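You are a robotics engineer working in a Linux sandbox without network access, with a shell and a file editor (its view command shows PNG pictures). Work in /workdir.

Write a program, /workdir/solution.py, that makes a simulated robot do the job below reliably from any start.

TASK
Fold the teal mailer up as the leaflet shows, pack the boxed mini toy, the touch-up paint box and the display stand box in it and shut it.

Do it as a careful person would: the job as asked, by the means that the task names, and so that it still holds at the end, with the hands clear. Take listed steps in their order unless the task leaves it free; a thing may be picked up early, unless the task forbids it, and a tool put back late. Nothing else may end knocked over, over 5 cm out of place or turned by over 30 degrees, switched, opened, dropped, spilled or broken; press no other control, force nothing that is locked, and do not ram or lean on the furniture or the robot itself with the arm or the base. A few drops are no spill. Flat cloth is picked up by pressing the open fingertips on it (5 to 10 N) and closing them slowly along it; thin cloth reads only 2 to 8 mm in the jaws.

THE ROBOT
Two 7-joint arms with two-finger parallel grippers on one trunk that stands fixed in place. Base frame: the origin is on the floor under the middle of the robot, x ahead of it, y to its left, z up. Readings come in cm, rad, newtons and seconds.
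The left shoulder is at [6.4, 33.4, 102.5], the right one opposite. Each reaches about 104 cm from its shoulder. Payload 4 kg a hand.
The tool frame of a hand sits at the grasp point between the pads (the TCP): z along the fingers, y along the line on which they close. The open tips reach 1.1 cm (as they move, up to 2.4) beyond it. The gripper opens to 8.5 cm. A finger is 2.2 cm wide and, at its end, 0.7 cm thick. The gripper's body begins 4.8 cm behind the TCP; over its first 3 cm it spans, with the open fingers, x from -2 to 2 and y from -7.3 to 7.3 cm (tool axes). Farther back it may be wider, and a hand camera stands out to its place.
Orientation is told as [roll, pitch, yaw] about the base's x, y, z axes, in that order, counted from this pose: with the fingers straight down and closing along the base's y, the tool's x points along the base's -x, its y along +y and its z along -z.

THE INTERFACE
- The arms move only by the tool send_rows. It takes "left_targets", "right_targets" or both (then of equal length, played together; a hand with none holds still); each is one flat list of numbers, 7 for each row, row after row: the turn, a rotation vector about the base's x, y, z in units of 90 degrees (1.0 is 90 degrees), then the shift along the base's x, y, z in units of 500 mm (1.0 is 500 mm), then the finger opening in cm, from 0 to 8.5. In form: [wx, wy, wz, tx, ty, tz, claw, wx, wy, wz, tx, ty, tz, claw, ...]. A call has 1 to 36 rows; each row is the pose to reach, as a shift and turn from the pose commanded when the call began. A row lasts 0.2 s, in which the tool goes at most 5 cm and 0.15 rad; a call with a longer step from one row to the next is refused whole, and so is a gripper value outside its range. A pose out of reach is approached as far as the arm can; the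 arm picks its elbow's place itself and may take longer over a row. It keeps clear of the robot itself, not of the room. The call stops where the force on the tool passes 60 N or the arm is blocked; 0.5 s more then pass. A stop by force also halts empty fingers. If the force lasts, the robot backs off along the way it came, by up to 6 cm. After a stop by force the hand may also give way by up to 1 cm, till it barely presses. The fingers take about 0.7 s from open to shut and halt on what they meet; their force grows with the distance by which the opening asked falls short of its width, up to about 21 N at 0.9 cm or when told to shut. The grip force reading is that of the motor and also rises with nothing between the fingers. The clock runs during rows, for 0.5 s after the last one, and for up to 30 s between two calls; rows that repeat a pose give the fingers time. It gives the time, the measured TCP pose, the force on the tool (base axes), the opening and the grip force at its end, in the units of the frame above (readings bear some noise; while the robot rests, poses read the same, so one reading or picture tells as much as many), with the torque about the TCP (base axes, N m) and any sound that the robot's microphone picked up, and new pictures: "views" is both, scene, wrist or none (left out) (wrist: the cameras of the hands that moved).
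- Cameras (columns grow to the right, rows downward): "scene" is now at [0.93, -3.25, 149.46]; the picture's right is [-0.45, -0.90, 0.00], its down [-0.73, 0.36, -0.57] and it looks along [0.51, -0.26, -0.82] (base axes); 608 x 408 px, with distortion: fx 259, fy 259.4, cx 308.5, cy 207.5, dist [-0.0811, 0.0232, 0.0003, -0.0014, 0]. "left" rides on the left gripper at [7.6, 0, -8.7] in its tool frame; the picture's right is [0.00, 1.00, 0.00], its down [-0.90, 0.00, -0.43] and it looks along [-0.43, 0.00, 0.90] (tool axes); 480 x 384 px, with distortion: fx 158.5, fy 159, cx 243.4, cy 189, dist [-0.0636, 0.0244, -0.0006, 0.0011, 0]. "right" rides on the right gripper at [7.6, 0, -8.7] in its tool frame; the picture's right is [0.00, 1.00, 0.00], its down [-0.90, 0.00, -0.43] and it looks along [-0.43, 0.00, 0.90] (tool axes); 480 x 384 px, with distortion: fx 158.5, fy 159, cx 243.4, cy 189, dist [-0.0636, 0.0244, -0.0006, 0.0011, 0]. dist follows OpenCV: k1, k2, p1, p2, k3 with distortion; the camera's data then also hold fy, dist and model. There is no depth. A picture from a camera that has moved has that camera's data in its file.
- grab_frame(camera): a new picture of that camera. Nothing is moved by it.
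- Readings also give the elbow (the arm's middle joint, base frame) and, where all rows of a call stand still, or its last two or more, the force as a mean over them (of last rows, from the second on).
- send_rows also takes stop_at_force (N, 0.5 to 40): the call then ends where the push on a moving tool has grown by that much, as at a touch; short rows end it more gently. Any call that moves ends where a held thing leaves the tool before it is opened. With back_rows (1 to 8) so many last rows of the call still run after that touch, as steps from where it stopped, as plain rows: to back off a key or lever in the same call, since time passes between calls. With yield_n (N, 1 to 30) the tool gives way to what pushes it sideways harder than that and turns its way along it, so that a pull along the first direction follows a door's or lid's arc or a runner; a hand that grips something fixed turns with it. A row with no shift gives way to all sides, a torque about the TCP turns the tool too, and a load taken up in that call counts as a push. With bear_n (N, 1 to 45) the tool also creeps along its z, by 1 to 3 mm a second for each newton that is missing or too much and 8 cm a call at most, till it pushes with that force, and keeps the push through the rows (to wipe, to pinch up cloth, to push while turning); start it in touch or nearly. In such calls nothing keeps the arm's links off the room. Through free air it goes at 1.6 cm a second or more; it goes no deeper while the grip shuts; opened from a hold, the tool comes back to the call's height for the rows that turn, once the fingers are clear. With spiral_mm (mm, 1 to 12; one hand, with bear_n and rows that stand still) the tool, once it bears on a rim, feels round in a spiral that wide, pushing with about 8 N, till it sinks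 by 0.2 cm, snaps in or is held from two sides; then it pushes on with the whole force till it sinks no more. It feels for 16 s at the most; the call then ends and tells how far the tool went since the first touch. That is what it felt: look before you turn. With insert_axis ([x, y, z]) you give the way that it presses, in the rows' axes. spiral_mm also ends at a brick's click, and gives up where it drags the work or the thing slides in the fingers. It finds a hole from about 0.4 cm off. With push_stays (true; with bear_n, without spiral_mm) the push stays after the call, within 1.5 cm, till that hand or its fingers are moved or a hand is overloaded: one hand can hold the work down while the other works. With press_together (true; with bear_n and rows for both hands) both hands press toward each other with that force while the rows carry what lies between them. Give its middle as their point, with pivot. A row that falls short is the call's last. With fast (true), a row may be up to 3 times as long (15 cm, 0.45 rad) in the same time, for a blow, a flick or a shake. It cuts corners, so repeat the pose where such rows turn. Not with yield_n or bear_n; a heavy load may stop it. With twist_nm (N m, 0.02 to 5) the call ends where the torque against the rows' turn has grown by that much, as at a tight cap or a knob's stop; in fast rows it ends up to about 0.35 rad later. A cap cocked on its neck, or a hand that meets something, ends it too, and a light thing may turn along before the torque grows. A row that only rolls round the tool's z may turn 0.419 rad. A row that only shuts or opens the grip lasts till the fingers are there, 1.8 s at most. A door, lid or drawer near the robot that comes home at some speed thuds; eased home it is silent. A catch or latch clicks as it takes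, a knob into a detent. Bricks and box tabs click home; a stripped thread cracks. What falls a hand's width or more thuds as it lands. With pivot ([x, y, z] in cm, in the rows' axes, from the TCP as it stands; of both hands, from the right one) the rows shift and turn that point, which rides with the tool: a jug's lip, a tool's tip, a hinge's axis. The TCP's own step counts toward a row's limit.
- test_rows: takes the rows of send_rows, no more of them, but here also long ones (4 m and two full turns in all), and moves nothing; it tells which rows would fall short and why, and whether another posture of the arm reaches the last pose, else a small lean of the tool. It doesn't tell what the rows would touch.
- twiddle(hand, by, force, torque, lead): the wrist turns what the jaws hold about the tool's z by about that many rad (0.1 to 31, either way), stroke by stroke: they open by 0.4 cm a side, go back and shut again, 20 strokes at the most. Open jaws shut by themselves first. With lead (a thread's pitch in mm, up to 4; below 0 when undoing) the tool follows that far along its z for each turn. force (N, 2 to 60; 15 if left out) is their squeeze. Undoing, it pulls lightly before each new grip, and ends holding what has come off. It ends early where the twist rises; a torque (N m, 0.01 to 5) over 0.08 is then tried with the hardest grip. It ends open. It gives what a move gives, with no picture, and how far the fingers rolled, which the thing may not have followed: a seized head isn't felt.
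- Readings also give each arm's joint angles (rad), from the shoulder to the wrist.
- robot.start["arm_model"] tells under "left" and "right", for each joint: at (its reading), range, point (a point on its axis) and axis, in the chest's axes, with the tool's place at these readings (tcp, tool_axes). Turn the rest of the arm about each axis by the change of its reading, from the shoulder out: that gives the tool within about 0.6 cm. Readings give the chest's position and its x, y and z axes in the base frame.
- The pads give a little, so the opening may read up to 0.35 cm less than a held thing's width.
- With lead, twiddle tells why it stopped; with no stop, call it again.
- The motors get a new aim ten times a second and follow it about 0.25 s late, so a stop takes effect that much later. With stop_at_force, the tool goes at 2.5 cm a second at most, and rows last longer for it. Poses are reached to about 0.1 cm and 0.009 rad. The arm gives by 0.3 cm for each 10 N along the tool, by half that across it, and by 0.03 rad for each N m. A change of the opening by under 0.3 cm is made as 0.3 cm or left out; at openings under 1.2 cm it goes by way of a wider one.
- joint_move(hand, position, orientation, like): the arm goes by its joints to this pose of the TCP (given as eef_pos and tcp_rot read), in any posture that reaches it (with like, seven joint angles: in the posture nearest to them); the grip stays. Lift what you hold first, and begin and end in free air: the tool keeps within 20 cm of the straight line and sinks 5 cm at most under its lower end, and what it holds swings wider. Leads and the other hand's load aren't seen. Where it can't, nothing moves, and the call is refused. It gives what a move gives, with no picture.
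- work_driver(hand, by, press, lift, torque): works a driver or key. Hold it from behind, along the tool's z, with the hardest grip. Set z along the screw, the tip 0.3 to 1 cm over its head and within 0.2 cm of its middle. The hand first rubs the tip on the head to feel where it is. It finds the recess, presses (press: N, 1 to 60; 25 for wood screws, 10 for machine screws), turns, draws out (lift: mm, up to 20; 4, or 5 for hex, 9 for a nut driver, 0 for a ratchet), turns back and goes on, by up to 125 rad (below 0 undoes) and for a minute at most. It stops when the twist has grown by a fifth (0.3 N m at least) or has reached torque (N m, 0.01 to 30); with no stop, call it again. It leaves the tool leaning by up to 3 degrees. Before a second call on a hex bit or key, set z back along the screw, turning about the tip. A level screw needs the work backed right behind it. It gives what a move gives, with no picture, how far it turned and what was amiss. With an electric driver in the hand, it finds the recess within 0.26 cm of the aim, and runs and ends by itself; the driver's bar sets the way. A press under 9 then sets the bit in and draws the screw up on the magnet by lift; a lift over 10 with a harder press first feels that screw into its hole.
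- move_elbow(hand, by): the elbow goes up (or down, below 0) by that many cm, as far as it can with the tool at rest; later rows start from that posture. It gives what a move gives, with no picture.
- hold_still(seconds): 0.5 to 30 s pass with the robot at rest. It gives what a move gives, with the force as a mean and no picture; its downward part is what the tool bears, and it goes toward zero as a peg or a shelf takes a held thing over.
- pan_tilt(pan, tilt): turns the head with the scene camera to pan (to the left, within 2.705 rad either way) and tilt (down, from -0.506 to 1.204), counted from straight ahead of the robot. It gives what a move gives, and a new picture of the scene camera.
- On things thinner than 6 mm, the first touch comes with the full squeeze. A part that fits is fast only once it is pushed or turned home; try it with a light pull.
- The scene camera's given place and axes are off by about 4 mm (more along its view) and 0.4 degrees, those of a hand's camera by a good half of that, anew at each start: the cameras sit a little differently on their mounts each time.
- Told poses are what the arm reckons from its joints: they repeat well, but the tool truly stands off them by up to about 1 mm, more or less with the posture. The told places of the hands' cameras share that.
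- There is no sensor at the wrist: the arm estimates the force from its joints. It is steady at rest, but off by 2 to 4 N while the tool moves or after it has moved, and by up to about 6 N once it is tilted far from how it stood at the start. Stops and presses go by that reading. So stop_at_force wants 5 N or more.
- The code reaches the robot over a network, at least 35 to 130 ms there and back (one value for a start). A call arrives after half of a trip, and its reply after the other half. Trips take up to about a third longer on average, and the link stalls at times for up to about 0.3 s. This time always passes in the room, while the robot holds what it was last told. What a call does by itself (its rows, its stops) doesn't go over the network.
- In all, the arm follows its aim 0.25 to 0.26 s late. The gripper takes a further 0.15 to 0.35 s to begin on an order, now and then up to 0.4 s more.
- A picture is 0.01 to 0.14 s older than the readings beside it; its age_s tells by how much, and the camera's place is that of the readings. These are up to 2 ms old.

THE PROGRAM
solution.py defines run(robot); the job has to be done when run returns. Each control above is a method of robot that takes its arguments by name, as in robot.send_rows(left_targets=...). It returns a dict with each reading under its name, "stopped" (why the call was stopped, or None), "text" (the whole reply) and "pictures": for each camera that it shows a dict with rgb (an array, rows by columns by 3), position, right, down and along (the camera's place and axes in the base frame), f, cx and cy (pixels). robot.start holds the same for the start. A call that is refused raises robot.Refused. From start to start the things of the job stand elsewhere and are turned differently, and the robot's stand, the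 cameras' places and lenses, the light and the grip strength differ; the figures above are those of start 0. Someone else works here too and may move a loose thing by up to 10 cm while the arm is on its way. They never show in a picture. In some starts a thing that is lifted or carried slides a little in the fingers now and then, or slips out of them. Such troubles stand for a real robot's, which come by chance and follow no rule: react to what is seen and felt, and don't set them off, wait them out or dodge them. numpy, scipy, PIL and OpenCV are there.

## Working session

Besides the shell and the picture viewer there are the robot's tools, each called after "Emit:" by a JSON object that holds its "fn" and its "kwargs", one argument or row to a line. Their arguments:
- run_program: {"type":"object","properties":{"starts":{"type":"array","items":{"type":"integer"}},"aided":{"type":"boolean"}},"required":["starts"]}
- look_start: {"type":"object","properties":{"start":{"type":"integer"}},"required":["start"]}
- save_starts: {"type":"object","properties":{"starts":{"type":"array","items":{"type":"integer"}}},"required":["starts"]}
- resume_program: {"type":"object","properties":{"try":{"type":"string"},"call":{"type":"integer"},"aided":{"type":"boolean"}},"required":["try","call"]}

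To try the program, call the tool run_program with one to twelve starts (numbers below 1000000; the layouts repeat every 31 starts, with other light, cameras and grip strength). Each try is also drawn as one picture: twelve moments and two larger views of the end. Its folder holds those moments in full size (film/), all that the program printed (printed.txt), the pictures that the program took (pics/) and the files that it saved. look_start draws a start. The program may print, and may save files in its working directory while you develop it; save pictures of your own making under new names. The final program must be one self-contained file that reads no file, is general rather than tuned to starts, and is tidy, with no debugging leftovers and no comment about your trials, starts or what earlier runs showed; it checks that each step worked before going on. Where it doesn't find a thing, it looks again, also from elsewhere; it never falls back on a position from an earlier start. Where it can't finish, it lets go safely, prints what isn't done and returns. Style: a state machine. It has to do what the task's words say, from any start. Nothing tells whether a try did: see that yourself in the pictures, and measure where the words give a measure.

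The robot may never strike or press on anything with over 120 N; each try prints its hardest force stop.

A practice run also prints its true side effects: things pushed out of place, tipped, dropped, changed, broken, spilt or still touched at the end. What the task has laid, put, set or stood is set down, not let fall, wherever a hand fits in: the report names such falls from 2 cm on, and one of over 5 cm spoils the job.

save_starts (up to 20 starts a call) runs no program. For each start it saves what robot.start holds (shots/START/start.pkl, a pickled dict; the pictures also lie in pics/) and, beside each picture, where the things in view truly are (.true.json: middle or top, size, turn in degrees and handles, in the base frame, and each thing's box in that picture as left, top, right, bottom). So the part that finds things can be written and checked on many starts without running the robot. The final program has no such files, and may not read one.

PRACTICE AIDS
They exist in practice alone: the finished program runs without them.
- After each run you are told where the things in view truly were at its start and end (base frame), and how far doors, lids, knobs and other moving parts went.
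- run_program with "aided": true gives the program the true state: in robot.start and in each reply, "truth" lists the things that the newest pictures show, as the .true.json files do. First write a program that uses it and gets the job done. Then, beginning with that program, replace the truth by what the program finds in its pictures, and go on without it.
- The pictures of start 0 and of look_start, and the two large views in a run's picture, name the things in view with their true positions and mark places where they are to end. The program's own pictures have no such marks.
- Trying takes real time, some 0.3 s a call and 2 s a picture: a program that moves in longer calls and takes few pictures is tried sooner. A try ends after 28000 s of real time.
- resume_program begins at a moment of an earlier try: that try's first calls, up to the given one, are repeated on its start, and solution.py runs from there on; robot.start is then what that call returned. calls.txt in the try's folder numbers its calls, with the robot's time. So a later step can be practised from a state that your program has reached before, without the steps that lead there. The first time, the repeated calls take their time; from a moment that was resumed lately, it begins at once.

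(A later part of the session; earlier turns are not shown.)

```bash
cd /workdir && cat src/b_vision.py
```

```text
# ---------------------------------------------------------------- seeing

def swell(mask, radius):
    return cv2.dilate(mask.astype(np.uint8), np.ones((2 * radius + 1,) * 2, np.uint8)) > 0


def blobs(mask):
    """The connected parts of a mask, largest first."""
    _, labels, stats, _ = cv2.connectedComponentsWithStats(mask.astype(np.uint8))
    return [labels == i + 1 for i in np.argsort(-stats[1:, cv2.CC_STAT_AREA])[:12]]


class View:
    """A picture freed of distortion, with its camera and the part of it that the robot may hide."""

    def __init__(self, picture, robot_boxes, correction=None):
        self.K = vec((picture['f'], 0, picture['cx']), (0, picture.get('fy', picture['f']), picture['cy']), (0, 0, 1))
        self.position = vec(picture['position'])
        self.axes = vec(picture['right'], picture['down'], picture['along'])
        if correction:
            seen, true = correction
            self.position = true.to_base(seen.from_base(self.position))
            self.axes = self.axes @ seen.R @ true.R.T
        rgb = cv2.undistort(np.ascontiguousarray(picture['rgb'], np.uint8), self.K, vec(picture.get('dist', [0] * 5)))
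        self.rgb = cv2.GaussianBlur(rgb.astype(np.float32), (0, 0), 0.6)
        self.hue, self.saturation, self.value = cv2.split(cv2.cvtColor(self.rgb / 255, cv2.COLOR_RGB2HSV))
        self.hidden = self.region(robot_boxes) | swell(self.value < 0.17, 1)

    def project(self, points):
        local = (points - self.position) @ self.axes.T
        local[..., 2] = np.maximum(local[..., 2], 0.5)
        return (local @ self.K.T)[..., :2] / local[..., 2:]

    def lift(self, mask, height=0.0):
        """Where the pixels of a mask lie, if they show something at this height over the table."""
        rays = np.c_[columns, rows, np.ones(len(rows))] @ np.linalg.inv(self.K).T @ self.axes
        rays = rays[rays[:, 2] < -0.1]
        return self.position + rays * ((TABLE_Z + height - self.position[2]) / rays[:, 2:])

    def region(self, solids):
        """The pixels that these convex solids, given by their corners, cover."""
        mask = np.zeros(self.value.shape, np.uint8)
        for corners in solids:
            if ((corners - self.position) @ self.axes[2]).min() > 1.5:
                cv2.fillConvexPoly(mask, cv2.convexHull(np.round(self.project(corners)).astype(np.int32)), 1)
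        return mask > 0

    def teal(self):
        red, green, blue = cv2.split(self.rgb)
        return (green - red > 0.14 * (green + red) + 2) & (blue > red)

    def wood(self):
        return (self.hue > 22) & (self.hue < 44) & (self.saturation > 0.44) & (self.value > 0.4) & ~self.hidden

    def mailer_weights(self, leaflet=None):
        """For each pixel, from 1 (shows the mailer) through 0 (can't tell) to -1 (doesn't)."""
        teal = self.teal()
        shade = self.rgb[..., 1] - self.rgb[..., 0]
        high, low = (f(shade, np.ones((5, 5), np.uint8)) for f in (cv2.dilate, cv2.erode))
        ramp = np.clip((2 * shade - high - low) / (high - low + 1) * 1.5, -1, 1)
        weights = np.where(swell(teal, 1) & swell(~teal, 2), ramp, 2.0 * teal - 1)
        weights[self.hidden & (weights < 0)] = 0
        if leaflet is not None:
            weights[self.region([leaflet]) & (weights > 0)] *= 0.25
        return weights.astype(np.float32)

    def item_colour(self, name):
        """The pixels of an item's colour, which is judged against the wood of the table."""
        wood = self.wood()
        hue, saturation = (np.median(c[wood]) if wood.sum() > 200 else usual
                           for c, usual in ((self.hue, 32), (self.saturation, 0.57)))
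        if name == 'touch-up paint box':
            return (self.hue > 250) & (self.hue < 335) & (self.saturation > 0.2) & (self.value > 0.15)
        if name == 'display stand box':
            return (self.hue > hue + 6.5) & (self.hue < 66) & (self.saturation > saturation - 0.12) & (self.value > 0.3)
        redder = (self.saturation - saturation) / 0.2 + np.minimum((hue - self.hue) / 6, 1)
        return (self.hue > 8) & (self.hue < hue - 1) & (redder > 0.95) & (self.value > 0.3)


class Match:
    """Scores outlines in space by how well they cover what a view shows of a thing."""

    def __init__(self, view, weights, around, zoom):
        self.view, self.zoom = view, zoom
        pixels, size = view.project(around), vec(weights.shape[::-1])
        self.corner = np.clip(pixels.min(axis=0) - 4, 0, size - 2).astype(int)
        end = np.clip(pixels.max(axis=0) + 4, self.corner + 2, size).astype(int)
        crop = weights[self.corner[1]:end[1], self.corner[0]:end[0]]
        self.weights = cv2.resize(crop, None, fx=zoom, fy=zoom, interpolation=cv2.INTER_LINEAR)

    def draw(self, outlines):
        mask = np.zeros(self.weights.shape, np.uint8)
        pixels = (self.view.project(np.vstack(outlines)) - self.corner + 0.5) * self.zoom - 0.5
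        pixels = np.round(np.clip(pixels, -5000, 5000) * 16).astype(np.int32)
        for part in np.split(pixels, np.cumsum([len(o) for o in outlines])[:-1]):
            cv2.fillConvexPoly(mask, cv2.convexHull(part), 1, cv2.LINE_8, 4)
        return mask

    def score(self, outlines):
        mask = self.draw(outlines)
        return cv2.mean(self.weights, mask)[0] * cv2.countNonZero(mask) / self.zoom ** 2

    def agreement(self, outlines):
        """Shared area over joint area of the outlines and the thing seen, and how much of them is in sight."""
        mask, seen = self.draw(outlines) > 0, self.weights > 0.1
        shared = (mask & seen).sum()
        wrong = (mask & (self.weights < -0.3)).sum() + (~mask & (self.weights > 0.3)).sum()
        return shared / max(1, shared + wrong), (mask & (np.abs(self.weights) > 0.1)).sum() / max(1, mask.sum())


def climb(score, start, steps, rounds=(1, 0.25)):
    """The values near the given ones that score best."""
    best, steps = vec(start), vec(steps)
    for size in rounds:
        simplex = np.vstack([np.zeros(len(best)), np.eye(len(best))]) * size
        best = best + steps * minimize(lambda x: -score(best + steps * x), simplex[0], method='Nelder-Mead',
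                                       options=dict(initial_simplex=simplex, xatol=0.03, fatol=0.5,
                                                    maxfev=70 * len(best))).x
    return best


def mailer_outlines(frame, angles):
    return [frame.to_base(outline) for outline in fold(angles).values()]


def mailer_matches(views, frame, angles, leaflet, room, zoom):
    points = np.vstack(list(fold(angles).values()))
    around = frame.to_base(box_corners(points.min(axis=0) - (room, room, 0), points.max(axis=0) + room))
    return [Match(view, view.mailer_weights(leaflet), around, zoom) for view in views]


def fit_mailer(matches, frame, angles, creases=(), fixed=False):
    """Refines the mailer's place, unless it is fixed, and the angles of the named creases."""
    def state(values):
        place = frame if fixed else Frame(*values[len(creases):])
        return place, {**angles, **dict(zip(creases, values))}

    def score(values):
        outlines = mailer_outlines(*state(values))
        return sum(m.score(outlines) for m in matches) - 0.5 * np.sum(((values - start) / steps) ** 2)

    start = vec([angles.get(c, 0) for c in creases] + [frame.x, frame.y, frame.yaw] * (not fixed))
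    steps = vec([6] * len(creases) + [0.8, 0.8, 3] * (not fixed))
    return state(climb(score, start, steps))


def search_mailer(view, frames, angles, leaflet):
    """The best of many places for the mailer, refined."""
    matches = mailer_matches([view], frames[0], angles, leaflet, 35, 1)
    shape = list(fold(angles).values())
    ranked = sorted(frames, key=lambda f: -matches[0].score([f.to_base(o) for o in shape]))
    fits = [fit_mailer(matches, frame, angles)[0] for frame in ranked[:3]]
    return max(fits, key=lambda f: matches[0].score(mailer_outlines(f, angles)))


def find_blank(view):
    """The flat blank's place, wherever it is in the view, or None."""
    parts = blobs(view.teal())
    if not parts or parts[0].sum() < 1500:
        return None
    x, y, _ = view.lift(parts[0]).mean(axis=0)
    frames = [Frame(x + dx, y + dy, yaw).moved(0, -4.5)
              for yaw in range(-180, 180, 10) for dx, dy in product((0, -4, 4), repeat=2)]
    frame = search_mailer(view, frames, {}, None)
    match = Match(view, np.minimum(view.mailer_weights(), 1.0 * swell(parts[0], 2)).astype(np.float32),
                  np.vstack(mailer_outlines(frame, {})), 1)
    fit, in_sight = match.agreement(mailer_outlines(frame, {}))
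    return frame if fit > 0.8 and in_sight > 0.4 else None


class Table:
    """The wooden table and the leaflet on it, in a frame at its front left corner."""

    THICKNESS = 2.5

    def __init__(self, view, blank):
        near = swell(view.region(mailer_outlines(blank, {})), 4)
        wood = cv2.morphologyEx(view.wood().astype(np.uint8), cv2.MORPH_OPEN, np.ones((3, 3), np.uint8))
        parts = [part for part in blobs(wood) if (part & near).any()]
        if not parts:
            raise Trouble('the table is not in sight')
        points = view.lift(np.any(parts, axis=0))
        points = points[length(points - blank.origin) < 65]
        self.frame = Frame(0, 0, self.heading(points, blank.yaw))
        local, eye = self.frame.from_base(points), self.frame.from_base(view.position)
        low, high = np.percentile(local, (0.1, 99.9), axis=0)
        low += np.maximum(low - eye, 0) * self.THICKNESS / eye[2]
        high -= np.maximum(eye - high, 0) * self.THICKNESS / eye[2]
        self.frame = self.frame.moved(*low[:2])
        self.width, self.depth = (high - low)[:2]
        self.find_leaflet(view)

    @staticmethod
    def heading(points, near):
        """The heading for which the most of the table's outline runs along the front and the sides."""
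        hull = cv2.convexHull(points[:, :2].astype(np.float32))[:, 0]
        rim = np.vstack([np.linspace(a, b, int(length(b - a) * 2) + 1) for a, b in zip(hull, np.roll(hull, -1, 0))])

        def support(yaw):
            x, y = (rim @ rz(yaw)[:2, :2]).T
            return np.exp(-np.min([x - x.min(), x.max() - x, y - y.min(), y.max() - y], axis=0)).sum()
        return max(near + np.arange(-45, 45, 0.5), key=support)

    def find_leaflet(self, view):
        """The leaflet stands across the middle of the table; its foot is where the white begins."""
        white = (view.saturation < 0.3) & (view.value > 0.9 * np.median(view.value[view.wood()])) & ~view.hidden
        x, y, _ = self.frame.from_base(view.lift(~swell(~white, 1))).T
        y = y[(abs(x - self.width / 2) < 15) & (y > 0.6 * self.depth) & (y < self.depth)]
        foot = np.percentile(y, 2) - 0.5 if len(y) > 50 else 0.7 * self.depth
        self.leaflet_low = vec(self.width / 2 - 25, foot, 0)
        self.leaflet_high = self.leaflet_low + (50, 15.5, 28.5)
        self.leaflet = self.frame.to_base(box_corners(self.leaflet_low, self.leaflet_high))

    def inside(self, points):
        """How far points lie inside the table's free top."""
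        x, y, _ = np.moveaxis(self.frame.from_base(points), -1, 0)
        return np.min([x, self.width - x, y, self.leaflet_low[1] + 8 - y], axis=0)

    def gap(self, points):
        """How far points are from the leaflet and from the wall behind the table."""
        local = self.frame.from_base(points)
        wall = self.leaflet_high[1] - local[..., 1]
        return np.minimum(box_distance(local, self.leaflet_low, self.leaflet_high), wall)


Found = namedtuple('Found', 'frame size quality in_sight')


def find_item(view, name, allowed, floor=0.0):
    """Where an item lies in a view, among the places that pass the test 'allowed'; or None."""
    colour = view.item_colour(name)
    mask = cv2.morphologyEx(colour.astype(np.uint8), cv2.MORPH_CLOSE, np.ones((3, 3), np.uint8)) > 0
    width, depth, height = ITEMS[name]
    results = []
    for blob in blobs(mask):
        points = view.lift(blob, floor + height / 2)
        if len(points) < 20 or not allowed(points.mean(axis=0)):
            continue
        x, y, _ = points.mean(axis=0)
        solid = np.zeros(blob.shape, np.uint8)
        cv2.fillConvexPoly(solid, cv2.convexHull(cv2.findNonZero(blob.astype(np.uint8))), 1)
        weights = cv2.GaussianBlur(np.where(view.hidden, solid, 2.0 * solid - 1).astype(np.float32), (0, 0), 0.7)
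        match = Match(view, weights, Frame(x, y, 0).to_base(box_corners((-8, -8, 0), (8, 8, 6))), 3)
        for size, doubt in (((width, depth, height), 1), ((height, depth, width), 0.85)):
            corners = item_corners(size) + (0, 0, floor)

            def outline(values):
                blur = np.clip(values[3], -0.15, 0.35) * np.sign(corners - corners.mean(axis=0))
                return [Frame(*values[:3]).to_base(corners + blur)]

            def score(values):
                return match.score(outline(values))
            best = climb(score, max(((x, y, yaw, 0.1) for yaw in range(0, 180, 10)), key=score), (0.6, 0.6, 10, 0.15))
            fit, in_sight = match.agreement(outline(best))
            results.append(Found(Frame(*best[:3]), size, fit * doubt, in_sight))
    best = max(results, key=lambda found: found.quality * found.in_sight, default=None)
    return best if best and best.quality > 0.55 else None
```

```bash
cd /workdir && cat src/c_moves.py src/d_plan.py
```

```text
# ---------------------------------------------------------------- the moves, in the mailer's frame
# Folded card springs back by over a third, so each crease is bent well past square and held there.

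# A finger's way round a crease, the seconds that it stays, and its way back.
Stroke = namedtuple('Stroke', 'side out seconds back')
# A fingertip that pins the card to the table; depth is how far it is sent into the table.
Pin = namedtuple('Pin', 'side point R depth')

UPRIGHT_GRIP = aim(90, -90, 22)
LID_HINGE = vec(0, 6.275, 6.375)
LID_LENGTH = 11.9


def edge_at(point, R, width=0, across=0, along=0):
    """The pose that puts an edge of the fingertips, so far off in the tool's x and y, at a point."""
    return Pose(vec(point) - R[:, 0] * across - R[:, 1] * along, R, width)


def lowest_edge_at(point, R):
    return edge_at(point, R, 0, -1.1 * np.sign(R[2, 0]) * (abs(R[2, 0]) > 0.05))


def raised(pose, height):
    return pose._replace(p=pose.p + (0, 0, height))


def pin_for_drag(s):
    return Pin(s, (4 * s, 3.5), aim(180, 0, 35, s), 0.6)


def pin_back_wall(s):
    return Pin(s, (4 * s, 10.2), aim(90, 0, 35, s), 1.8)


def pin_base(s):
    return Pin(s, (5 * s, 3.5), aim(180, 0, 40, s), 1.7)


def pin_side(s):
    return Pin(s, (19.8 * s, 0), aim(110, -50, 30, s), 1.8)


def swing_stroke(s):
    """Gets under the overhanging front edge and swings the base up, which breaks the back crease."""
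    R = aim(90, -90, 25)

    def at(angle, radius=17):
        return edge_at((5 * s, 6.15 - radius * cos(angle), 0.13 + radius * sin(angle)), R, across=1.1)
    out = [edge_at((5 * s, -14, -2.8), R, across=1.1), at(-9.5, 17.6), at(-3, 17.4), at(5, 17.3)]
    return Stroke(s, out + [at(a) for a in (15, 30, 45, 60, 68)], 4, [at(a) for a in (60, 45, 30, 15)] + [at(15, 22)])


def front_stroke(s):
    R = aim(90, -90, 25)

    def at(angle, radius=5, x=7):
        y, z = -6.15 - radius * cos(angle) - 0.13 * sin(angle), 0.13 + radius * sin(angle) - 0.13 * cos(angle)
        return edge_at((x * s, y, z), R, across=1.1)
    out = [edge_at((5 * s, -14, -2.8), R, across=1.1), at(-29, 5.9, 5), at(-10, 5.3, 5), at(5, 5.2, 5),
           at(20, 5.1, 5), at(45, 5, 5.5), at(70, 5, 6.5)] + [at(a) for a in (90, 115, 130, 145)]
    return Stroke(s, out, 7, [at(a) for a in (125, 105, 85, 65)] + [at(60, 9)])


def behind_wing(s, angle, radius=14):
    point = (11.7 * s, 6.15 + radius * cos(angle) + 0.9 * sin(angle), radius * sin(angle) - 0.2 * cos(angle))
    return edge_at(point, aim(180, 0, 28, s), across=1.1)


def back_stroke(s, start, most=155):
    """Raises the back wall by the lid's wing, slides down onto the wall itself and bends it over."""
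    def on_wall(angle, x, radius):
        point = (x * s, 6.85 + radius * cos(angle) + 0.13 * sin(angle), radius * sin(angle) - 0.13 * cos(angle))
        return edge_at(point, aim(180, 25, 25, s), across=-1.1)
    out = [behind_wing(s, start - 8, 17.5)] + [behind_wing(s, a) for a in np.linspace(start - 8, 118, 8)]
    out += [on_wall(128, 11, 13), on_wall(136, 7.5, 11), on_wall(142, 5, 8), on_wall(146, 4, 5.5), on_wall(most, 4, 5.5)]
    back = [on_wall(146, 4, 5.5), on_wall(138, 5, 8), on_wall(130, 7.5, 11), on_wall(122, 11, 13)]
    return Stroke(s, out, 7, back + [behind_wing(s, a) for a in (110, 95, 80, 70)] + [behind_wing(s, 70, 18)])


def nudge_stroke(s, start):
    """Sets the back wall square again after its ears have pushed it out."""
    out = [behind_wing(s, start - 10, 18), behind_wing(s, start - 10), behind_wing(s, 85), behind_wing(s, 94)]
    return Stroke(s, out, 2, [behind_wing(s, 72), behind_wing(s, 72, 18)])


def ear_stroke(s, wall):
    end, hinge, R = (1, 6.45, aim(143, -30, 47, s)) if wall == 'back' else (-1, 6.7, aim(180, 0, 5, s))

    def at(angle, radius=4.2, axes=R):
        return Pose(vec((9 + radius * cos(angle)) * s, (hinge - radius * sin(angle)) * end, 2.8), axes, 0)
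    if wall == 'back':
        out = [Pose(vec(x * s, y, z), aim(150, -10, 47, s), 0) for x, y, z in ((15, 11, 3.4), (12.2, 11, 2.9), (12.6, 7.2, 2.8))]
        out.append(at(20, 4.4, aim(147, -15, 47, s)))
    else:
        out = [at(-40, 5.6), at(-27, 5.3), at(0, 4.7), at(20, 4.4)]
    return Stroke(s, out + [at(a) for a in (45, 70, 95, 115, 135)], 5, [at(a) for a in (115, 95, 70, 45)] + [at(30, 7)])


def wing_stroke(s):
    def at(angle, radius=4.3):
        toward = np.interp(angle, (30, 60, 90, 115, 138), (0, -10, -25, -42, -60))
        return Pose(vec((8.2 + radius * cos(angle)) * s, 6.5 - radius * sin(angle), 11.3), aim(150, toward, 55, s), 0)
    out = [at(-25, 8.5), at(-32, 4.9)] + [at(a) for a in (-10, 15, 40, 65, 90, 105, 120, 135)]
    return Stroke(s, out, 5, [at(a) for a in (115, 95, 75, 55)] + [at(50, 8)])


def on_front_wall(s, width=0, y=-6.25, lean=36):
    return Pose(vec(3.7 * s, y, 4.0), aim(180, 0, lean, s), width)


def tipped(s, angle, pivot):
    """The grip on the front wall, with the blank tipped about a line on that hand's side."""
    pose, R, line = on_front_wall(s), ry(angle * s), vec(pivot * s, 0, 0)
    return Pose(line + R @ (pose.p - line), R @ pose.R, 0)


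def side_wall_paths(s):
    """A finger's ways to go under a side's strip, to lift it, to stand it up and to roll it inward."""
    def finger(x, z, width=0, outward=10, forward=22):
        return edge_at((x * s, 0, z), ry(outward * s) @ aim(90, -90, forward), width, along=-s * width / 2)

    def lifting(angle, outward, forward, radius=11.4):
        return finger(9.3 + radius * cos(angle) + 0.9 * sin(angle), radius * sin(angle) - 0.6 * cos(angle), 0, outward, forward)

    def rolling(angle):
        x = 9 + 4.8 * cos(angle) + (0.825 if angle < 180 else 0.125) * sin(angle)
        width = np.clip(9.5 - x + min(1.3, (270 - angle) / 40), 0.9, 6.6)
        return finger(x, 6.4 + 4.8 * sin(angle) - 0.15 * cos(angle), width)
    return ([finger(26, 2, 0, 40, 0), finger(21.3, 1.8, 0, 40, 0)],
            [lifting(15, 40, 0, 11.8), lifting(25, 40, 0, 11.6)],
            [lifting(*a) for a in ((35, 40, 4), (45, 40, 8), (60, 33, 14), (75, 22, 19), (92, 10, 22))],
            [rolling(a) for a in range(105, 256, 15)] + [on_side_wall(s, 1.5)])


def on_side_wall(s, width, rock=0):
    return Pose(vec(8.98 * s, 0, 2), ry(rock * s) @ UPRIGHT_GRIP, width)


def over_side_wall(s, z):
    return lowest_edge_at((8.95 * s, 0, z), UPRIGHT_GRIP)


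def on_side_top(s, z):
    """One fingertip on top of a side wall, clear of the lid."""
    R = aim(90, 0, 40, s)
    return edge_at((9.15 * s, -2, z), R, 3, along=1.5 * np.sign(R[2, 1]))


def on_lid(lid, distance):
    return LID_HINGE + distance * vec(0, -sin(lid), cos(lid))


def on_flap(lid, flap, distance):
    return on_lid(lid, LID_LENGTH) + distance * vec(0, -sin(lid + flap), cos(lid + flap))


def flap_grip(s, lid, flap, width=0, distance=2.6):
    return Pose(on_flap(lid, flap, distance) + (3.5 * s, 0, 0), rx(lid + flap) @ aim(180, 0, 30, s), width)


def flap_path(s):
    return [flap_grip(s, -flap / 12, flap) for flap in np.linspace(0, 92, 7)]


def tuck_paths(s):
    """One finger bends the flap in and the other brings the lid down, till the flap is behind the
    front wall; then the second finger alone presses the lid home."""
    def both(lid, flap, lean=0, width=None):
        front = on_flap(lid, flap, 3.2) + HALF_CARD * vec(0, cos(lid + flap), sin(lid + flap))
        across, normal = vec(0, cos(lean), sin(lean)), vec(0, cos(lid), sin(lid))
        width = width or ((LID_HINGE - front) @ normal + HALF_CARD) / (across @ normal)
        return Pose(front + across * width / 2 + (3 * s, 0, 0), rx(lean) @ aim(180, 0, 0, s), width)

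    def rear(lid, distance):
        point = on_lid(lid, distance) + HALF_CARD * vec(0, cos(lid), sin(lid)) + (3 * s, 0, 0)
        return Pose(point - 4 * vec(0, cos(10), sin(10)), rx(10) @ aim(180, 0, 0, s), 8)
    start = both(0, 45, width=6)
    bend = [raised(start, 3), both(0, 55, width=6), both(0, 80, width=5), both(0, 100, width=4)]
    lower = [both(lid, 110) for lid in (5, 15, 25, 35, 45)] + [both(55, 110, 3), both(62, 110, 9)]
    enter = [both(67, 108, 13), both(71, 106, 16)]
    return bend + lower, enter, [rear(72, 6.5), rear(78, 7), rear(84, 7.5), rear(90, 8), rear(92, 8)]


def in_mailer(x, z, width):
    return Pose(vec(x, 0.4, z), UPRIGHT_GRIP, width)


def poses_of(*parts):
    """(side, pose) for all poses of strokes, pins and (side, poses) pairs."""
    poses = []
    for part in parts:
        if isinstance(part, Stroke):
            poses += [(part.side, pose) for pose in part.out + part.back]
        elif isinstance(part, Pin):
            poses.append((part.side, lowest_edge_at((*part.point, 0), part.R)))
        else:
            poses += [(part[0], pose) for pose in part[1]]
    return poses


def front_work(s):
    return poses_of(swing_stroke(s), front_stroke(s), pin_back_wall(-s), pin_base(-s))


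def back_work(s):
    return poses_of(back_stroke(s, 25), pin_side(-s))


def wall_work(_=None):
    return [pose for s in SIDES for pose in poses_of(
        ear_stroke(s, 'back'), ear_stroke(s, 'front'), pin_side(s), (s, [on_front_wall(s)]),
        (s, sum(side_wall_paths(s), [])))]


def wing_work(s):
    return poses_of(wing_stroke(s), (-s, [on_front_wall(-s)]))


def flap_work(s):
    return poses_of((s, flap_path(s) + [flap_grip(s, 0, 0, 5, 8)]), (-s, [on_front_wall(-s)]))


def tuck_work(s):
    return poses_of((s, sum(tuck_paths(s), [])), (-s, [on_side_top(-s, 6)]))


# ---------------------------------------------------------------- planning

# Boxes around the blank, (half width, least y, greatest y), and around it and the fingers that fold it.
LOW_PARTS = ((23, -6.2, 6.2), (14.7, -12.4, 12.4))
FLAT_PARTS = LOW_PARTS + ((13.6, 0, 24), (7.7, 0, 30))
WORK_PARTS = LOW_PARTS + ((27, -1.5, 1.5), (17, -10, 12.4))

Grasp = namedtuple('Grasp', 'side pose width')


def footprint_gap(frames, parts, points):
    """For each point, its least distance from these parts of the mailer at any of these places."""
    return np.min([box_distance(frame.from_base(points)[..., :2], (-x, y0), (x, y1))
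                   for frame in frames for x, y0, y1 in parts], axis=0)


def way_between(start, end):
    return [start.toward(end, share) for share in np.linspace(0, 1, int(start.apart(end, 23) / 5) + 2)]


class Planner:
    """Chooses places for the mailer and the items, and the hands that work on them."""

    def __init__(self, arms, table):
        self.arms, self.table, self.known = arms, table, {}

    def room(self, poses, origins, yaw):
        """For each place of a frame: by how much these (side, pose) are in reach and clear of the leaflet."""
        R, origins = rz(yaw), np.atleast_2d(origins)[:, None]
        wrists = vec([wrist_of(pose) for _, pose in poses]) @ R.T + origins
        cameras = vec([pose.p + pose.R @ (5, 0, -12) for _, pose in poses]) @ R.T + origins
        right = vec([side for side, _ in poses]) > 0
        reach = np.where(right, self.arms[1].margin(wrists), self.arms[-1].margin(wrists))
        return np.min([reach, self.table.gap(wrists) - 6, self.table.gap(cameras) - 6], axis=(0, 2))

    def room_for(self, work, side, origins, yaw):
        if (work, side) not in self.known:
            self.known[work, side] = work(side)
        return self.room(self.known[work, side], origins, yaw)

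    def either(self, work, origins, yaw):
        return np.maximum(*(self.room_for(work, s, origins, yaw) for s in SIDES))

    def best_side(self, work, frame):
        return max(SIDES, key=lambda s: self.room_for(work, s, frame.origin, frame.yaw)[0])

    def support(self, points, origins, yaw):
        points = np.c_[points, np.zeros(len(points))] @ rz(yaw).T + np.atleast_2d(origins)[:, None]
        return self.table.inside(points).min(axis=1)

    def wall_room(self, origins, yaw):
        resting = list(product((-9.3, 9.3), (-6.2, 6.2))) + [(-19.8, 0), (19.8, 0)]
        return np.min([self.room_for(wall_work, 0, origins, yaw), self.either(back_work, origins, yaw),
                       2 * self.support(resting, origins, yaw) - 3], axis=0)

    def lid_room(self, origins, yaw):
        resting = list(product((-9.3, 9.3), (-6.2, 6.2)))
        return np.min([self.room_for(wing_work, s, origins, yaw) for s in SIDES]
                      + [self.either(work, origins, yaw) for work in (flap_work, tuck_work)]
                      + [2 * self.support(resting, origins, yaw) - 2], axis=0)

    def work_place(self, start, room, items):
        """The place on the table with the best room that is near the start and disturbs few items."""
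        table, ranked = self.table, []
        grid = list(product(np.arange(12, table.width - 11, 2), np.arange(7, 32, 2), [0]))
        origins = table.frame.to_base(grid)
        for yaw in start.yaw + np.arange(-110, 111, 5):
            if abs(wrap(yaw - table.frame.yaw)) < 80:
                score = np.minimum(room(origins, yaw), 4) - 0.04 * length(origins - start.origin) - 0.02 * abs(yaw - start.yaw)
                ranked += [(score[i], Frame(*origins[i, :2], yaw)) for i in np.argsort(-score)[:25]]
        ranked = sorted(ranked, key=lambda entry: -entry[0])[:120]
        return max(ranked, key=lambda entry: entry[0] - sum(
            cost for corners, cost in items if self.in_the_way(start, entry[1], corners)))[1]

    @staticmethod
    def in_the_way(start, end, corners):
        return min(footprint_gap(way_between(start, end), LOW_PARTS, corners).min(),
                   footprint_gap([end], WORK_PARTS, corners).min()) < 1.0

    def short_of_edge(self, frame, side):
        """How much farther the blank has to stick out over the table's front for a finger to get under it."""
        return self.table.frame.from_base(frame.to_base([(5 * side + dx, -9.8, 0) for dx in (-1.5, 1.5)]))[:, 1].max()

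    def edge_place(self, start, items):
        """Where along the table's front the blank is to overhang, and the hand that goes under it."""
        options = []
        for side, slide in product(SIDES, np.arange(-30, 31, 2)):
            short = self.short_of_edge(start, side)
            shift = self.table.frame.R @ (slide, np.clip(0, -short - 3, -short - 0.6), 0)
            frame = Frame(start.x + shift[0], start.y + shift[1], start.yaw)
            room = min(self.room_for(front_work, side, frame.origin, frame.yaw)[0],
                       self.support([(-5 * side, 3), (-4 * side, 10.2), (0, 20)], frame.origin, frame.yaw)[0] - 1.5)
            upset = sum(footprint_gap(way_between(start, frame)[1:], FLAT_PARTS, c).min() < 0.5 for c in items)
            options.append((min(room, 4) - 0.1 * length(shift) - upset, frame, side))
        return max(options, key=lambda option: option[0])[1:]

    def look_pose(self, side, frame, scenery):
        """A pose beside the mailer from which the hand's camera sees it and the head's view stays free."""
        beside = bearing(frame.origin) - 100 * side

        def at(way):
            return Pose(frame.origin + vec(22 * cos(way), 22 * sin(way), 17), aim(way + 180, way, 38), 0)

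        def score(way):
            room = min(self.room([(side, at(way))], (0, 0, 0), 0)[0], hand_gap(at(way), scenery), 5)
            return room - 0.06 * abs(way - beside)
        return at(max(beside + np.arange(-60, 61, 6), key=score))

    def grasps(self, item, leans, scenery, any_way=False):
        """The ways to take an item, in its own frame, that are in reach and clear: (room, grasp), best first."""
        options = []
        headings = range(0, 360, 90) if any_way else (90, 270)
        for side, heading, lean in product(SIDES, headings, leans):
            width = item.size[0] if heading % 180 else item.size[1]
            for skew, spare in product((0, -14, 14) if any_way else (0,), (3.5, 2, 1)):
                low = max(0.3 + 1.1 * sin(lean), item.size[2] - 1.3)
                pose = Pose(vec(0, 0, low), aim(heading + skew, heading + skew + 180, lean), min(8.5, width + spare))
                room = self.hand_room(side, item.frame.place(pose))
                if room > -1 and pose.w > width + 0.9 + abs(skew) / 20:
                    room = min(room, 4 * hand_gap(item.frame.place(pose), scenery), 3)
                    penalty = abs(skew) / 20 + 0.5 * (width > item.size[0]) + 0.3 * (3.5 - spare) + lean / 100
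                    options.append((room - penalty, room, Grasp(side, pose, width)))
        return [option[1:] for option in sorted(options, key=lambda option: -option[0]) if option[1] > 0]

    def hand_room(self, side, pose):
        """The room of one pose in the base frame; the camera must not point at the arm's own shoulder."""
        home = bearing(self.arms[side].shoulder - wrist_of(pose))
        return min(self.room([(side, pose)], (0, 0, 0), 0)[0], (abs(wrap(unaim(pose.R)[0] - home)) - 35) / 5)

    def packing_grasp(self, item, mailer, scenery):
        """(room, grasp) of the best way to take an item so that it can go straight into the mailer."""
        for room, grasp in self.grasps(item, (22,), scenery):
            inside = min(self.hand_room(grasp.side, mailer.place(in_mailer(x, z, 4)))
                         for x, z in ((-2.5, 1), (2.5, 1), (0, 10)))
            if inside > 0:
                return min(room, inside), grasp
        return -1, None

    def parking(self, item, others, keep_out, mailer, scenery, later):
        """(grasp, place) to set an item down out of the way, where it can be packed from later; or None.
        The scenery is what stands about now, 'later' what will when the item is packed."""
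        table = self.table
        spots = table.frame.to_base(list(product(np.arange(3, table.width, 2), np.arange(3, table.depth, 2), [0])))
        free = np.min([keep_out(spots) - 1, table.inside(spots), table.gap(spots) - 2]
                      + [length(spots - other.frame.origin) - 4.5 for other in others], axis=0) - length(item.size[:2]) / 2
        worth = np.minimum(free, 3) - 0.05 * length(spots - item.frame.origin)
        options = []
        for room, grasp in self.grasps(item, (0, 22, 32, 40, 48), scenery, True)[:3]:
            arm = self.arms[grasp.side]
            usable = (free > -1) & (length((spots - arm.shoulder)[:, :2]) < 81)
            for i in [i for i in np.argsort(-worth) if usable[i]][:12]:
                for offset in (0, -35, 35, -70, 70, 110, -110):
                    yaw = bearing(spots[i] - arm.shoulder) + offset - round(unaim(grasp.pose.R)[0] / 90) * 90
                    place = Frame(*spots[i, :2], yaw)
                    pose = place.place(square(grasp.pose))
                    fit = min(self.hand_room(grasp.side, pose), 4 * hand_gap(pose, scenery), 3)
                    if fit > 0:
                        fit = min(fit, self.packing_grasp(item._replace(frame=place), mailer, later)[0])
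                    if fit > 0:
                        options.append((fit + worth[i] + room, grasp, place))
                        break
            if options:
                return max(options, key=lambda option: option[0])[1:]
        return None


def square(pose):
    """A grasp pose, in the item's frame, once the jaws have turned the item square to them."""
    heading = unaim(pose.R)[0]
    return pose._replace(R=rz(round(heading / 90) * 90 - heading) @ pose.R)
```

```bash
cd /workdir && cat src/e_hands.py src/f_job.py | head -420
```

```text
# ---------------------------------------------------------------- driving the arms

class Hands:
    """Moves the two hands through poses in the base frame and keeps their readings."""

    def __init__(self, robot):
        self.robot, self.readings, self.clicks = robot, dict(robot.start), 0
        self.arms = {s: Arm(robot.start, HAND[s]) for s in SIDES}
        self.sent = {s: self.measured(s, min(8.5, self.read(s, 'gripper_width'))) for s in SIDES}

    def read(self, side, name):
        return self.readings[HAND[side] + '_' + name]

    def measured(self, side, width):
        R = tool_axes(self.read(side, 'tcp_rot'))
        return Pose(vec(self.read(side, 'eef_pos')) + R[:, 2] * tip_length(width), R, width)

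    def take_in(self, reply):
        self.readings.update(reply)
        self.clicks += sum(line.count('click') for line in reply['text'].splitlines() if line.startswith('heard'))

    def wait(self, seconds):
        self.take_in(self.robot.hold_still(seconds=seconds))

    def rows(self, paths, step):
        """The paths cut into rows, with the hands passing their n-th poses together."""
        rows = {s: [self.sent[s]] for s in paths}
        for goals in zip(*paths.values()):
            legs = [(rows[s][-1], goal, rotvec(goal.R @ rows[s][-1].R.T)) for s, goal in zip(paths, goals)]
            count = 1 + int(max(max(length(b.p - a.p) / step, length(spin) / min(0.12, 0.04 + step / 20),
                                    abs(b.w - a.w) / 2) for a, b, spin in legs))
            for s, (a, b, spin) in zip(paths, legs):
                rows[s] += [Pose(a.p + share * (b.p - a.p), Rotation.from_rotvec(share * spin).as_matrix() @ a.R,
                                 a.w + share * (b.w - a.w)) for share in np.arange(1, count + 1) / count]
        return {s: poses[1:] for s, poses in rows.items()}

    def row(self, side, pose):
        start = self.sent[side]
        shift = pose.p - pose.R[:, 2] * tip_length(pose.w) - start.p + start.R[:, 2] * tip_length(start.w)
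        return np.r_[rotvec(pose.R @ start.R.T) / (np.pi / 2), shift / 50, np.clip(pose.w, 0, 8.5)]

    def move(self, paths, step=3.5, touch=None):
        """Plays {side: poses}. With 'touch' it ends at that force and tells so; any other stop is trouble."""
        rows = self.rows(paths, step)
        options = {'stop_at_force': touch} if touch else {}
        for first in range(0, len(rows[next(iter(rows))]), 36):
            batch = {s: poses[first:first + 36] for s, poses in rows.items()}
            targets = {HAND[s] + '_targets': np.concatenate([self.row(s, pose) for pose in poses]).tolist()
                       for s, poses in batch.items()}
            self.take_in(self.robot.send_rows(**targets, **options))
            self.sent.update({s: poses[-1] for s, poses in batch.items()})
            stopped = self.readings['stopped']
            if stopped and touch and length(self.force(next(iter(rows)))) < 40 and 'left the' not in stopped:
                self.resync(rows)
                return True
            if stopped:
                self.resync(SIDES if 'limit' in stopped else rows)
                raise Trouble(stopped)
            if any(self.lag(s) > 0.7 + length(self.force(s)) / 11 for s in rows):
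                self.resync(rows)
                raise Trouble('a hand fell short of its goal')
        return False

    def force(self, side):
        return vec(self.read(side, 'contact_force'))

    def lag(self, side):
        sent, now = self.sent[side], self.measured(side, self.sent[side].w)
        return length(sent.p - now.p) + 3 * length(rotvec(sent.R @ now.R.T))

    def resync(self, sides):
        for s in sides:
            self.sent[s] = self.measured(s, self.sent[s].w)

    def grip(self, side, width):
        """Sets the opening with the fingertips in place, and returns the opening reached."""
        self.move({side: [self.sent[side]._replace(w=width)] * 5})
        return self.read(side, 'gripper_width')

    def solids(self):
        """Boxes, by their corners, around both hands and arms."""
        boxes = []
        for s in SIDES:
            hand = self.measured(s, self.read(s, 'gripper_width'))
            boxes += [box_corners(low - 0.6, high + 0.6) @ hand.R.T + hand.p for low, high in zip(*hand_boxes(hand.w))]
            boxes += [box_corners(p - 5.5, p + 5.5) for p in self.arms[s].links(self.read(s, 'joint angles'))]
        return boxes

    def routes(self, side, goal, detours):
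        """Ways up, across and down to a goal, the lowest and straightest first."""
        start = self.sent[side]
        (heading, lean), (end_heading, end_lean) = unaim(start.R), unaim(goal.R)
        spin = wrap(end_heading - heading)
        spin = min((spin, spin - np.copysign(360, spin)), key=lambda way: self.strain(side, goal, way) + abs(way) / 400)
        least = max(start.p[2], goal.p[2])
        for height in [least] * (least > TABLE_Z + 3) + [TABLE_Z + z for z in (9, 14, 20, 27, 33) if TABLE_Z + z > least]:
            for via in [[]] + [[point] for point in detours]:
                corners = vec([(*p[:2], height) for p in [start.p] + via + [goal.p]])
                gone = np.r_[0, np.cumsum(length(np.diff(corners, axis=0)) + 0.01)]
                route = []
                for share in np.linspace(0, 1, 2 + int(max(gone[-1] / 4, abs(spin) / 18, length(end_lean - lean) / 12))):
                    tilt = lean + share * (end_lean - lean)
                    point = vec([np.interp(share * gone[-1], gone, column) for column in corners.T])
                    route.append(Pose(point, aim(heading + share * spin, bearing(tilt), length(tilt)),
                                      goal.w if route else start.w))
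                yield route + [goal]

    def strain(self, side, goal, spin):
        """How far the wrist's joints would pass their limits, if the camera swung by this much on the way."""
        start, arm, joints, worst = self.sent[side], self.arms[side], self.read(side, 'joint angles'), 0
        (heading, lean), end_lean = unaim(start.R), unaim(goal.R)[1]
        for share in np.linspace(0, 1, 3 + int(abs(spin) / 40))[1:]:
            tilt = lean + share * (end_lean - lean)
            R = aim(heading + share * spin, bearing(tilt), length(tilt))
            joints = arm.inverse(Pose(start.p + share * (goal.p - start.p), R, goal.w), joints)[0]
            worst = max(0, abs(joints[6]) - 2.7, abs(joints[4]) - 2.7)
        return 3 * worst

    def travel(self, side, goal, scenery, table, detours=(), room=2.0):
        """Takes one hand through free air to a goal, clear of the scenery, the leaflet and the other arm."""
        other = self.sent[-side]
        scenery = np.vstack([scenery, hand_points(other).reshape(-1, 3)])
        links = self.arms[-side].links(self.read(-side, 'joint angles'))

        def gap(pose):
            return min(hand_gap(pose, scenery), hand_gap(pose, links) - 5.5, table.gap(hand_points(pose)).min())

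        def shortfall(route):
            ends = [(pose, gap(pose)) for pose in (self.sent[side], goal)]
            worst = 0
            for pose in self.rows({side: route}, 3)[side]:
                wanted = min([room] + [clear + 0.25 * length(pose.p - end.p) - 0.3 for end, clear in ends])
                worst = max(worst, wanted - gap(pose), -1 - self.arms[side].margin(wrist_of(pose)))
            return worst

        tried = []
        for route in self.routes(side, goal, detours):
            tried.append((shortfall(route), route))
            if tried[-1][0] <= 0:
                break
        self.move({side: min(tried, key=lambda entry: entry[0])[1]})


# ---------------------------------------------------------------- the job

CREASE_RANGE = {'back': (0, 100), 'front': (0, 100), 'lid': (-20, 95), 'flap': (0, 120)}
SHUT_SIDE = ('outer', 'top', 'inner')


class Job:
    """A state machine. Each state first checks what was last seen: where its aim is met it names the
    next state, and otherwise it acts, looks again and stays."""

    TRIES = {'clear the way': 9, 'overhang': 6, 'ears': 8, 'side walls': 6, 'pack': 14, 'wings': 6}

    def __init__(self, robot):
        self.robot, self.hands = robot, Hands(robot)
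        self.states = {'survey': self.survey, 'clear the way': self.clear_the_way, 'overhang': self.overhang,
                       'back crease': self.back_crease, 'front wall': self.front_wall,
                       'work place': self.work_place, 'back wall': self.back_wall, 'ears': self.ears,
                       'side walls': self.side_walls, 'pack': self.pack, 'lid place': self.lid_place,
                       'wings': self.wings, 'flap': self.flap, 'shut': self.shut}
        self.state, self.tries = 'survey', Counter()
        self.frame = self.table = self.planner = self.correction = self.carried = None
        self.angles, self.loose = {}, []
        self.items, self.packed, self.locked = {}, [], []

    def run(self):
        while self.state != 'done':
            self.tries[self.state] += 1
            if self.tries[self.state] > self.TRIES.get(self.state, 4) + 1:
                names = list(self.states)
                print('Not done:', ', '.join(names[names.index(self.state):]))
                return
            try:
                self.state = self.states[self.state]() or self.state
            except (Trouble, self.robot.Refused) as trouble:
                print(f'{self.state}: {trouble}')
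                self.recover()
        print('The mailer is folded, packed and shut.')

    def recover(self):
        for step in (self.put_down, self.let_go, self.look):
            try:
                step()
            except (Trouble, self.robot.Refused) as trouble:
                print(f'recovering: {trouble}')

    # ---- looking

    def view(self, camera='scene'):
        picture = self.robot.grab_frame(camera=camera)['pictures'][camera]
        return View(picture, self.hands.solids(), self.correction if camera == 'scene' else None)

    def card(self, frame=None, angles=None):
        return np.vstack([cover(o) for o in mailer_outlines(frame or self.frame, self.angles if angles is None else angles)])

    def item_points(self, but=None):
        tops = [item.frame.to_base(cover(item_corners(item.size)[[1, 3, 7, 5]]) - (0, 0, drop))
                for name, item in self.items.items() if name != but for drop in (0, 1)]
        return np.vstack(tops + [np.zeros((0, 3))])

    def scenery(self, but=None):
        return np.vstack([self.card(), self.item_points(but)])

    def stand_by(self, sides=SIDES):
        for s in sides:
            goal = self.planner.look_pose(s, self.frame, self.card())
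            if length(goal.p - self.hands.sent[s].p) > 2 or self.hands.sent[s].w:
                self.travel(s, goal)

    def look(self):
        """Brings both hands aside, and finds the mailer and the angles of its loose creases."""
        for again in (False, True):
            self.stand_by()
            views = [self.view(camera) for camera in ('scene', 'right', 'left')]
            if self.measure(views):
                return views
            frames = [self.frame.moved(*shift) for shift in product(*[(0, -4, 4, -8, 8, -12, 12)] * 2, (0, -15, 15, -30, 30))]
            self.frame = search_mailer(views[0], frames, self.angles, self.table.leaflet)
            if self.measure(views) and again:
                return views
        raise Trouble('the mailer does not look as it should')

    def measure(self, views):
        matches = mailer_matches(views, self.frame, self.angles, self.table.leaflet, 9, 2)
        frame, angles = self.frame, dict(self.angles)
        for _ in range(2):
            for crease in self.loose:
                low, high = CREASE_RANGE.get(crease, (-10, 100))
                expected = self.angles.get(crease, 0)
                angles[crease] = max([expected] + list(range(low, high + 1, 10)), key=lambda a: sum(
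                    m.score(mailer_outlines(frame, {**angles, crease: a})) for m in matches) - min(30, abs(a - expected)))
            frame, angles = fit_mailer(matches, frame, angles, self.loose)
        self.fit = matches[0].agreement(mailer_outlines(frame, angles))[0]
        if self.fit > 0.8:
            self.frame, self.angles = frame, angles
        return self.fit > 0.8

    def check_unmoved(self):
        matches = mailer_matches([self.view()], self.frame, self.angles, self.table.leaflet, 6, 2)
        frame = fit_mailer(matches, self.frame, self.angles)[0]
        fits = [matches[0].agreement(mailer_outlines(f, self.angles))[0] for f in (self.frame, frame)]
        if fits[0] < 0.7 or (frame.apart(self.frame) > 1.5 and fits[1] > fits[0] + 0.03):
            raise Trouble('the mailer has moved')

    def on_the_table(self, point):
        return self.table.inside(point) > -25 and self.table.gap(point) > 0

    def find_items(self, views):
        """Finds the items that aren't packed yet, from other places too if need be."""
        missing = [name for name in ITEMS if name not in self.packed]
        for name in missing:
            self.items.pop(name, None)
        for swing in (0, 35, -35):
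            if swing:
                for s in SIDES:
                    pose = self.planner.look_pose(s, self.frame, self.card())
                    pose = Pose(self.frame.origin + rz(swing * s) @ (pose.p - self.frame.origin) + (0, 0, 8), rz(swing * s) @ pose.R, 0)
                    if self.planner.hand_room(s, pose) > 0:
                        self.travel(s, pose)
                views = [self.view(camera) for camera in ('scene', 'right', 'left')]
            for name, view in product(list(missing), views):
                found = find_item(view, name, self.on_the_table) if name in missing else None
                if found and (found.in_sight > 0.85 or name not in self.items):
                    self.items[name] = found
                    if found.in_sight > 0.85:
                        missing.remove(name)
            if not missing:
                return
        if any(name not in self.items for name in missing):
            raise Trouble('not in sight: ' + ', '.join(name for name in missing if name not in self.items))

    # ---- moving, in the mailer's frame

    def go(self, side, poses, step=1.3, frame=None, touch=None):
        return self.hands.move({side: [(frame or self.frame).place(pose) for pose in poses]}, step, touch)

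    def travel(self, side, goal, room=2.0, but=None):
        detours = self.frame.to_base([(25 * side, -4, 0), (18 * side, -16, 0), (25 * side, 14, 0)])
        self.hands.travel(side, goal, self.scenery(but), self.table, list(detours), room)

    def approach(self, side, pose, check=True):
        """Goes to a pose by the mailer, and makes sure on the way that the mailer is still there."""
        if check:
            self.travel(side, self.frame.place(raised(pose, max(3, 10 - pose.p[2]))))
            self.check_unmoved()
        self.travel(side, self.frame.place(pose))

    def lift(self, side, height):
        pose = self.hands.sent[side]
        self.hands.move({side: [raised(pose, max(0, TABLE_Z + height - pose.p[2]))]})

    def let_go(self):
        for s in SIDES:
            if self.hands.sent[s].p[2] < TABLE_Z + 25:
                self.hands.grip(s, min(8.5, max(self.hands.sent[s].w, self.hands.read(s, 'gripper_width') + 2)))
                self.hands.move({s: [raised(self.hands.sent[s], 7)]}, 1.5)

    def pin(self, pin, start=0.8):
        """Presses the card down. An arm that presses slips away from its shoulder, so it aims back toward it."""
        touch = lowest_edge_at((*pin.point, 0.8), pin.R)
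        self.approach(pin.side, raised(touch, start - 0.8), start < 1)
        home = (self.frame.from_base(self.hands.arms[pin.side].shoulder) - touch.p) * (1, 1, 0)
        pressed = touch._replace(p=touch.p + 0.2 * pin.depth * home / length(home) - (0, 0, 0.55 + pin.depth))
        self.go(pin.side, [touch, pressed], 0.6)
        if self.hands.force(pin.side)[2] < 8 * pin.depth - 3:
            raise Trouble('the finger bears on nothing')

    def stroke(self, stroke, expected, step=1.3):
        self.approach(stroke.side, stroke.out[0], False)
        self.go(stroke.side, stroke.out[1:], step)
        self.hands.wait(stroke.seconds)
        self.go(stroke.side, stroke.back, 2)
        self.angles.update(expected)

    def hold_front_wall(self, side, lean=36):
        y = -6.25 - 5 * cos(self.angles['front'])
        self.approach(side, raised(on_front_wall(side, 4, y, lean), 4.5))
        self.go(side, [on_front_wall(side, 4, y, lean), on_front_wall(side, 1.5, (y - 6.25) / 2, lean),
                       on_front_wall(side, lean=lean)], 2)
        if not 0.15 < self.hands.grip(side, 0) < 0.8:
            raise Trouble('the front wall is not in the fingers')

    def release_front_wall(self, side):
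        self.hands.grip(side, 3)
        self.lift(side, 11)

    def carry_mailer(self, place):
        """Slides the mailer to a place by its front wall."""
        way = way_between(self.frame, place)
        side, lean = max(product(SIDES, (0, 18, 36)), key=lambda how: min(
            [self.planner.hand_room(how[0], frame.place(on_front_wall(how[0], lean=how[1]))) for frame in way] + [6]) - how[1] / 50)
        self.travel(-side, raised(self.planner.look_pose(-side, place, self.card(place)), 4))
        self.hold_front_wall(side, lean)
        grip = on_front_wall(side, lean=lean)
        self.hands.move({side: [frame.place(raised(grip, 0.2)) for frame in way] + [place.place(grip)]}, 1.0)
        self.frame = place
        self.release_front_wall(side)
        self.look()

    # ---- handling the items

    def pick(self, name, grasp):
        """Takes an item up, after a last look at it from close by."""
        item, side = self.items[name], grasp.side
        hover = grasp.pose._replace(p=grasp.pose.p - 4 * grasp.pose.R[:, 2] + (0, 0, 1.5))
        self.travel(side, item.frame.place(hover), but=name)
        sights = [find_item(self.view(camera), name, lambda p: length(p - item.frame.origin) < 16)
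                  for camera in (HAND[side], 'scene')]
        sights = [found for found in sights if found and found.in_sight > 0.6]
        if not sights or min(length(found.frame.origin - item.frame.origin) for found in sights) > 1.5:
            raise Trouble(f'the {name} has moved')
        if self.go(side, [grasp.pose], 1, item.frame, touch=8):
            raise Trouble(f'the fingers met something by the {name}')
        if not grasp.width - 0.55 < self.hands.grip(side, grasp.width - 0.9) < grasp.width + 0.3:
            raise Trouble(f'the {name} is not in the fingers')
        self.carried = side, grasp
        del self.items[name]
        self.hands.move({side: [raised(self.hands.sent[side], 3.2)]}, 1)

    def carry(self, goal):
        side, grasp = self.carried
        self.travel(side, goal._replace(w=self.hands.sent[side].w), 4.0)
        if self.hands.read(side, 'gripper_width') < grasp.width - 0.6:
            raise Trouble('the item has slipped out of the fingers')

    def put_down(self, floor=0.0, spare=2.0):
        """Lowers what is carried, straight down, till it stands, and lets go of it."""
        if self.carried:
            (side, grasp), self.carried = self.carried, None
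            pose = self.hands.sent[side]
            if self.hands.read(side, 'gripper_width') > grasp.width - 0.6:
                self.hands.move({side: [raised(pose, TABLE_Z + floor + grasp.pose.p[2] - 0.1 - pose.p[2])]}, 0.6, touch=7)
            self.hands.grip(side, min(8.5, grasp.width + spare))
            self.hands.move({side: [raised(self.hands.sent[side], 3)]}, 1)

    def park(self, name, keep_out, mailer):
        """Sets an item down where it is out of the way and can be packed from."""
        item, others = self.items[name], [item for other, item in self.items.items() if other != name]
        later = np.vstack([self.card(mailer, WALLS_UP), self.item_points(name)])
        plan = self.planner.parking(item, others, keep_out, mailer, self.scenery(name), later)
        if not plan:
            return False
        grasp, place = plan
        self.pick(name, grasp)
        self.carry(place.place(raised(square(grasp.pose), 3.2)))
        self.put_down()
        self.items[name] = item._replace(frame=place)
        return True

    # ---- the states

    def survey(self):
        """Finds the blank, the table and the items, and tunes the head's camera to those of the hands."""
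        view = self.view()
        self.frame = find_blank(view)
        for pan in (0, -0.7, 0.7):
            if not self.frame:
                self.hands.take_in(self.robot.pan_tilt(pan=pan, tilt=0.9))
                view = self.view()
                self.frame = find_blank(view)
        if not self.frame:
            raise Trouble('the mailer is not in sight')
        self.table = Table(view, self.frame)
        self.planner = Planner(self.hands.arms, self.table)
        self.correction = None
        views = self.look()
        seen, self.frame = (fit_mailer(mailer_matches(part, self.frame, {}, self.table.leaflet, 4, 3), self.frame, {})[0]
                            for part in (views[:1], views[1:]))
        self.correction = seen, self.frame
        views[0] = self.view()
        self.table = self.planner.table = Table(views[0], self.frame)
        self.find_items(views)
        return 'clear the way'

    def outlines_of_items(self):
        return {name: item.frame.to_base(cover(item_corners(item.size)[[0, 2, 6, 4]], 3)) for name, item in self.items.items()}
```

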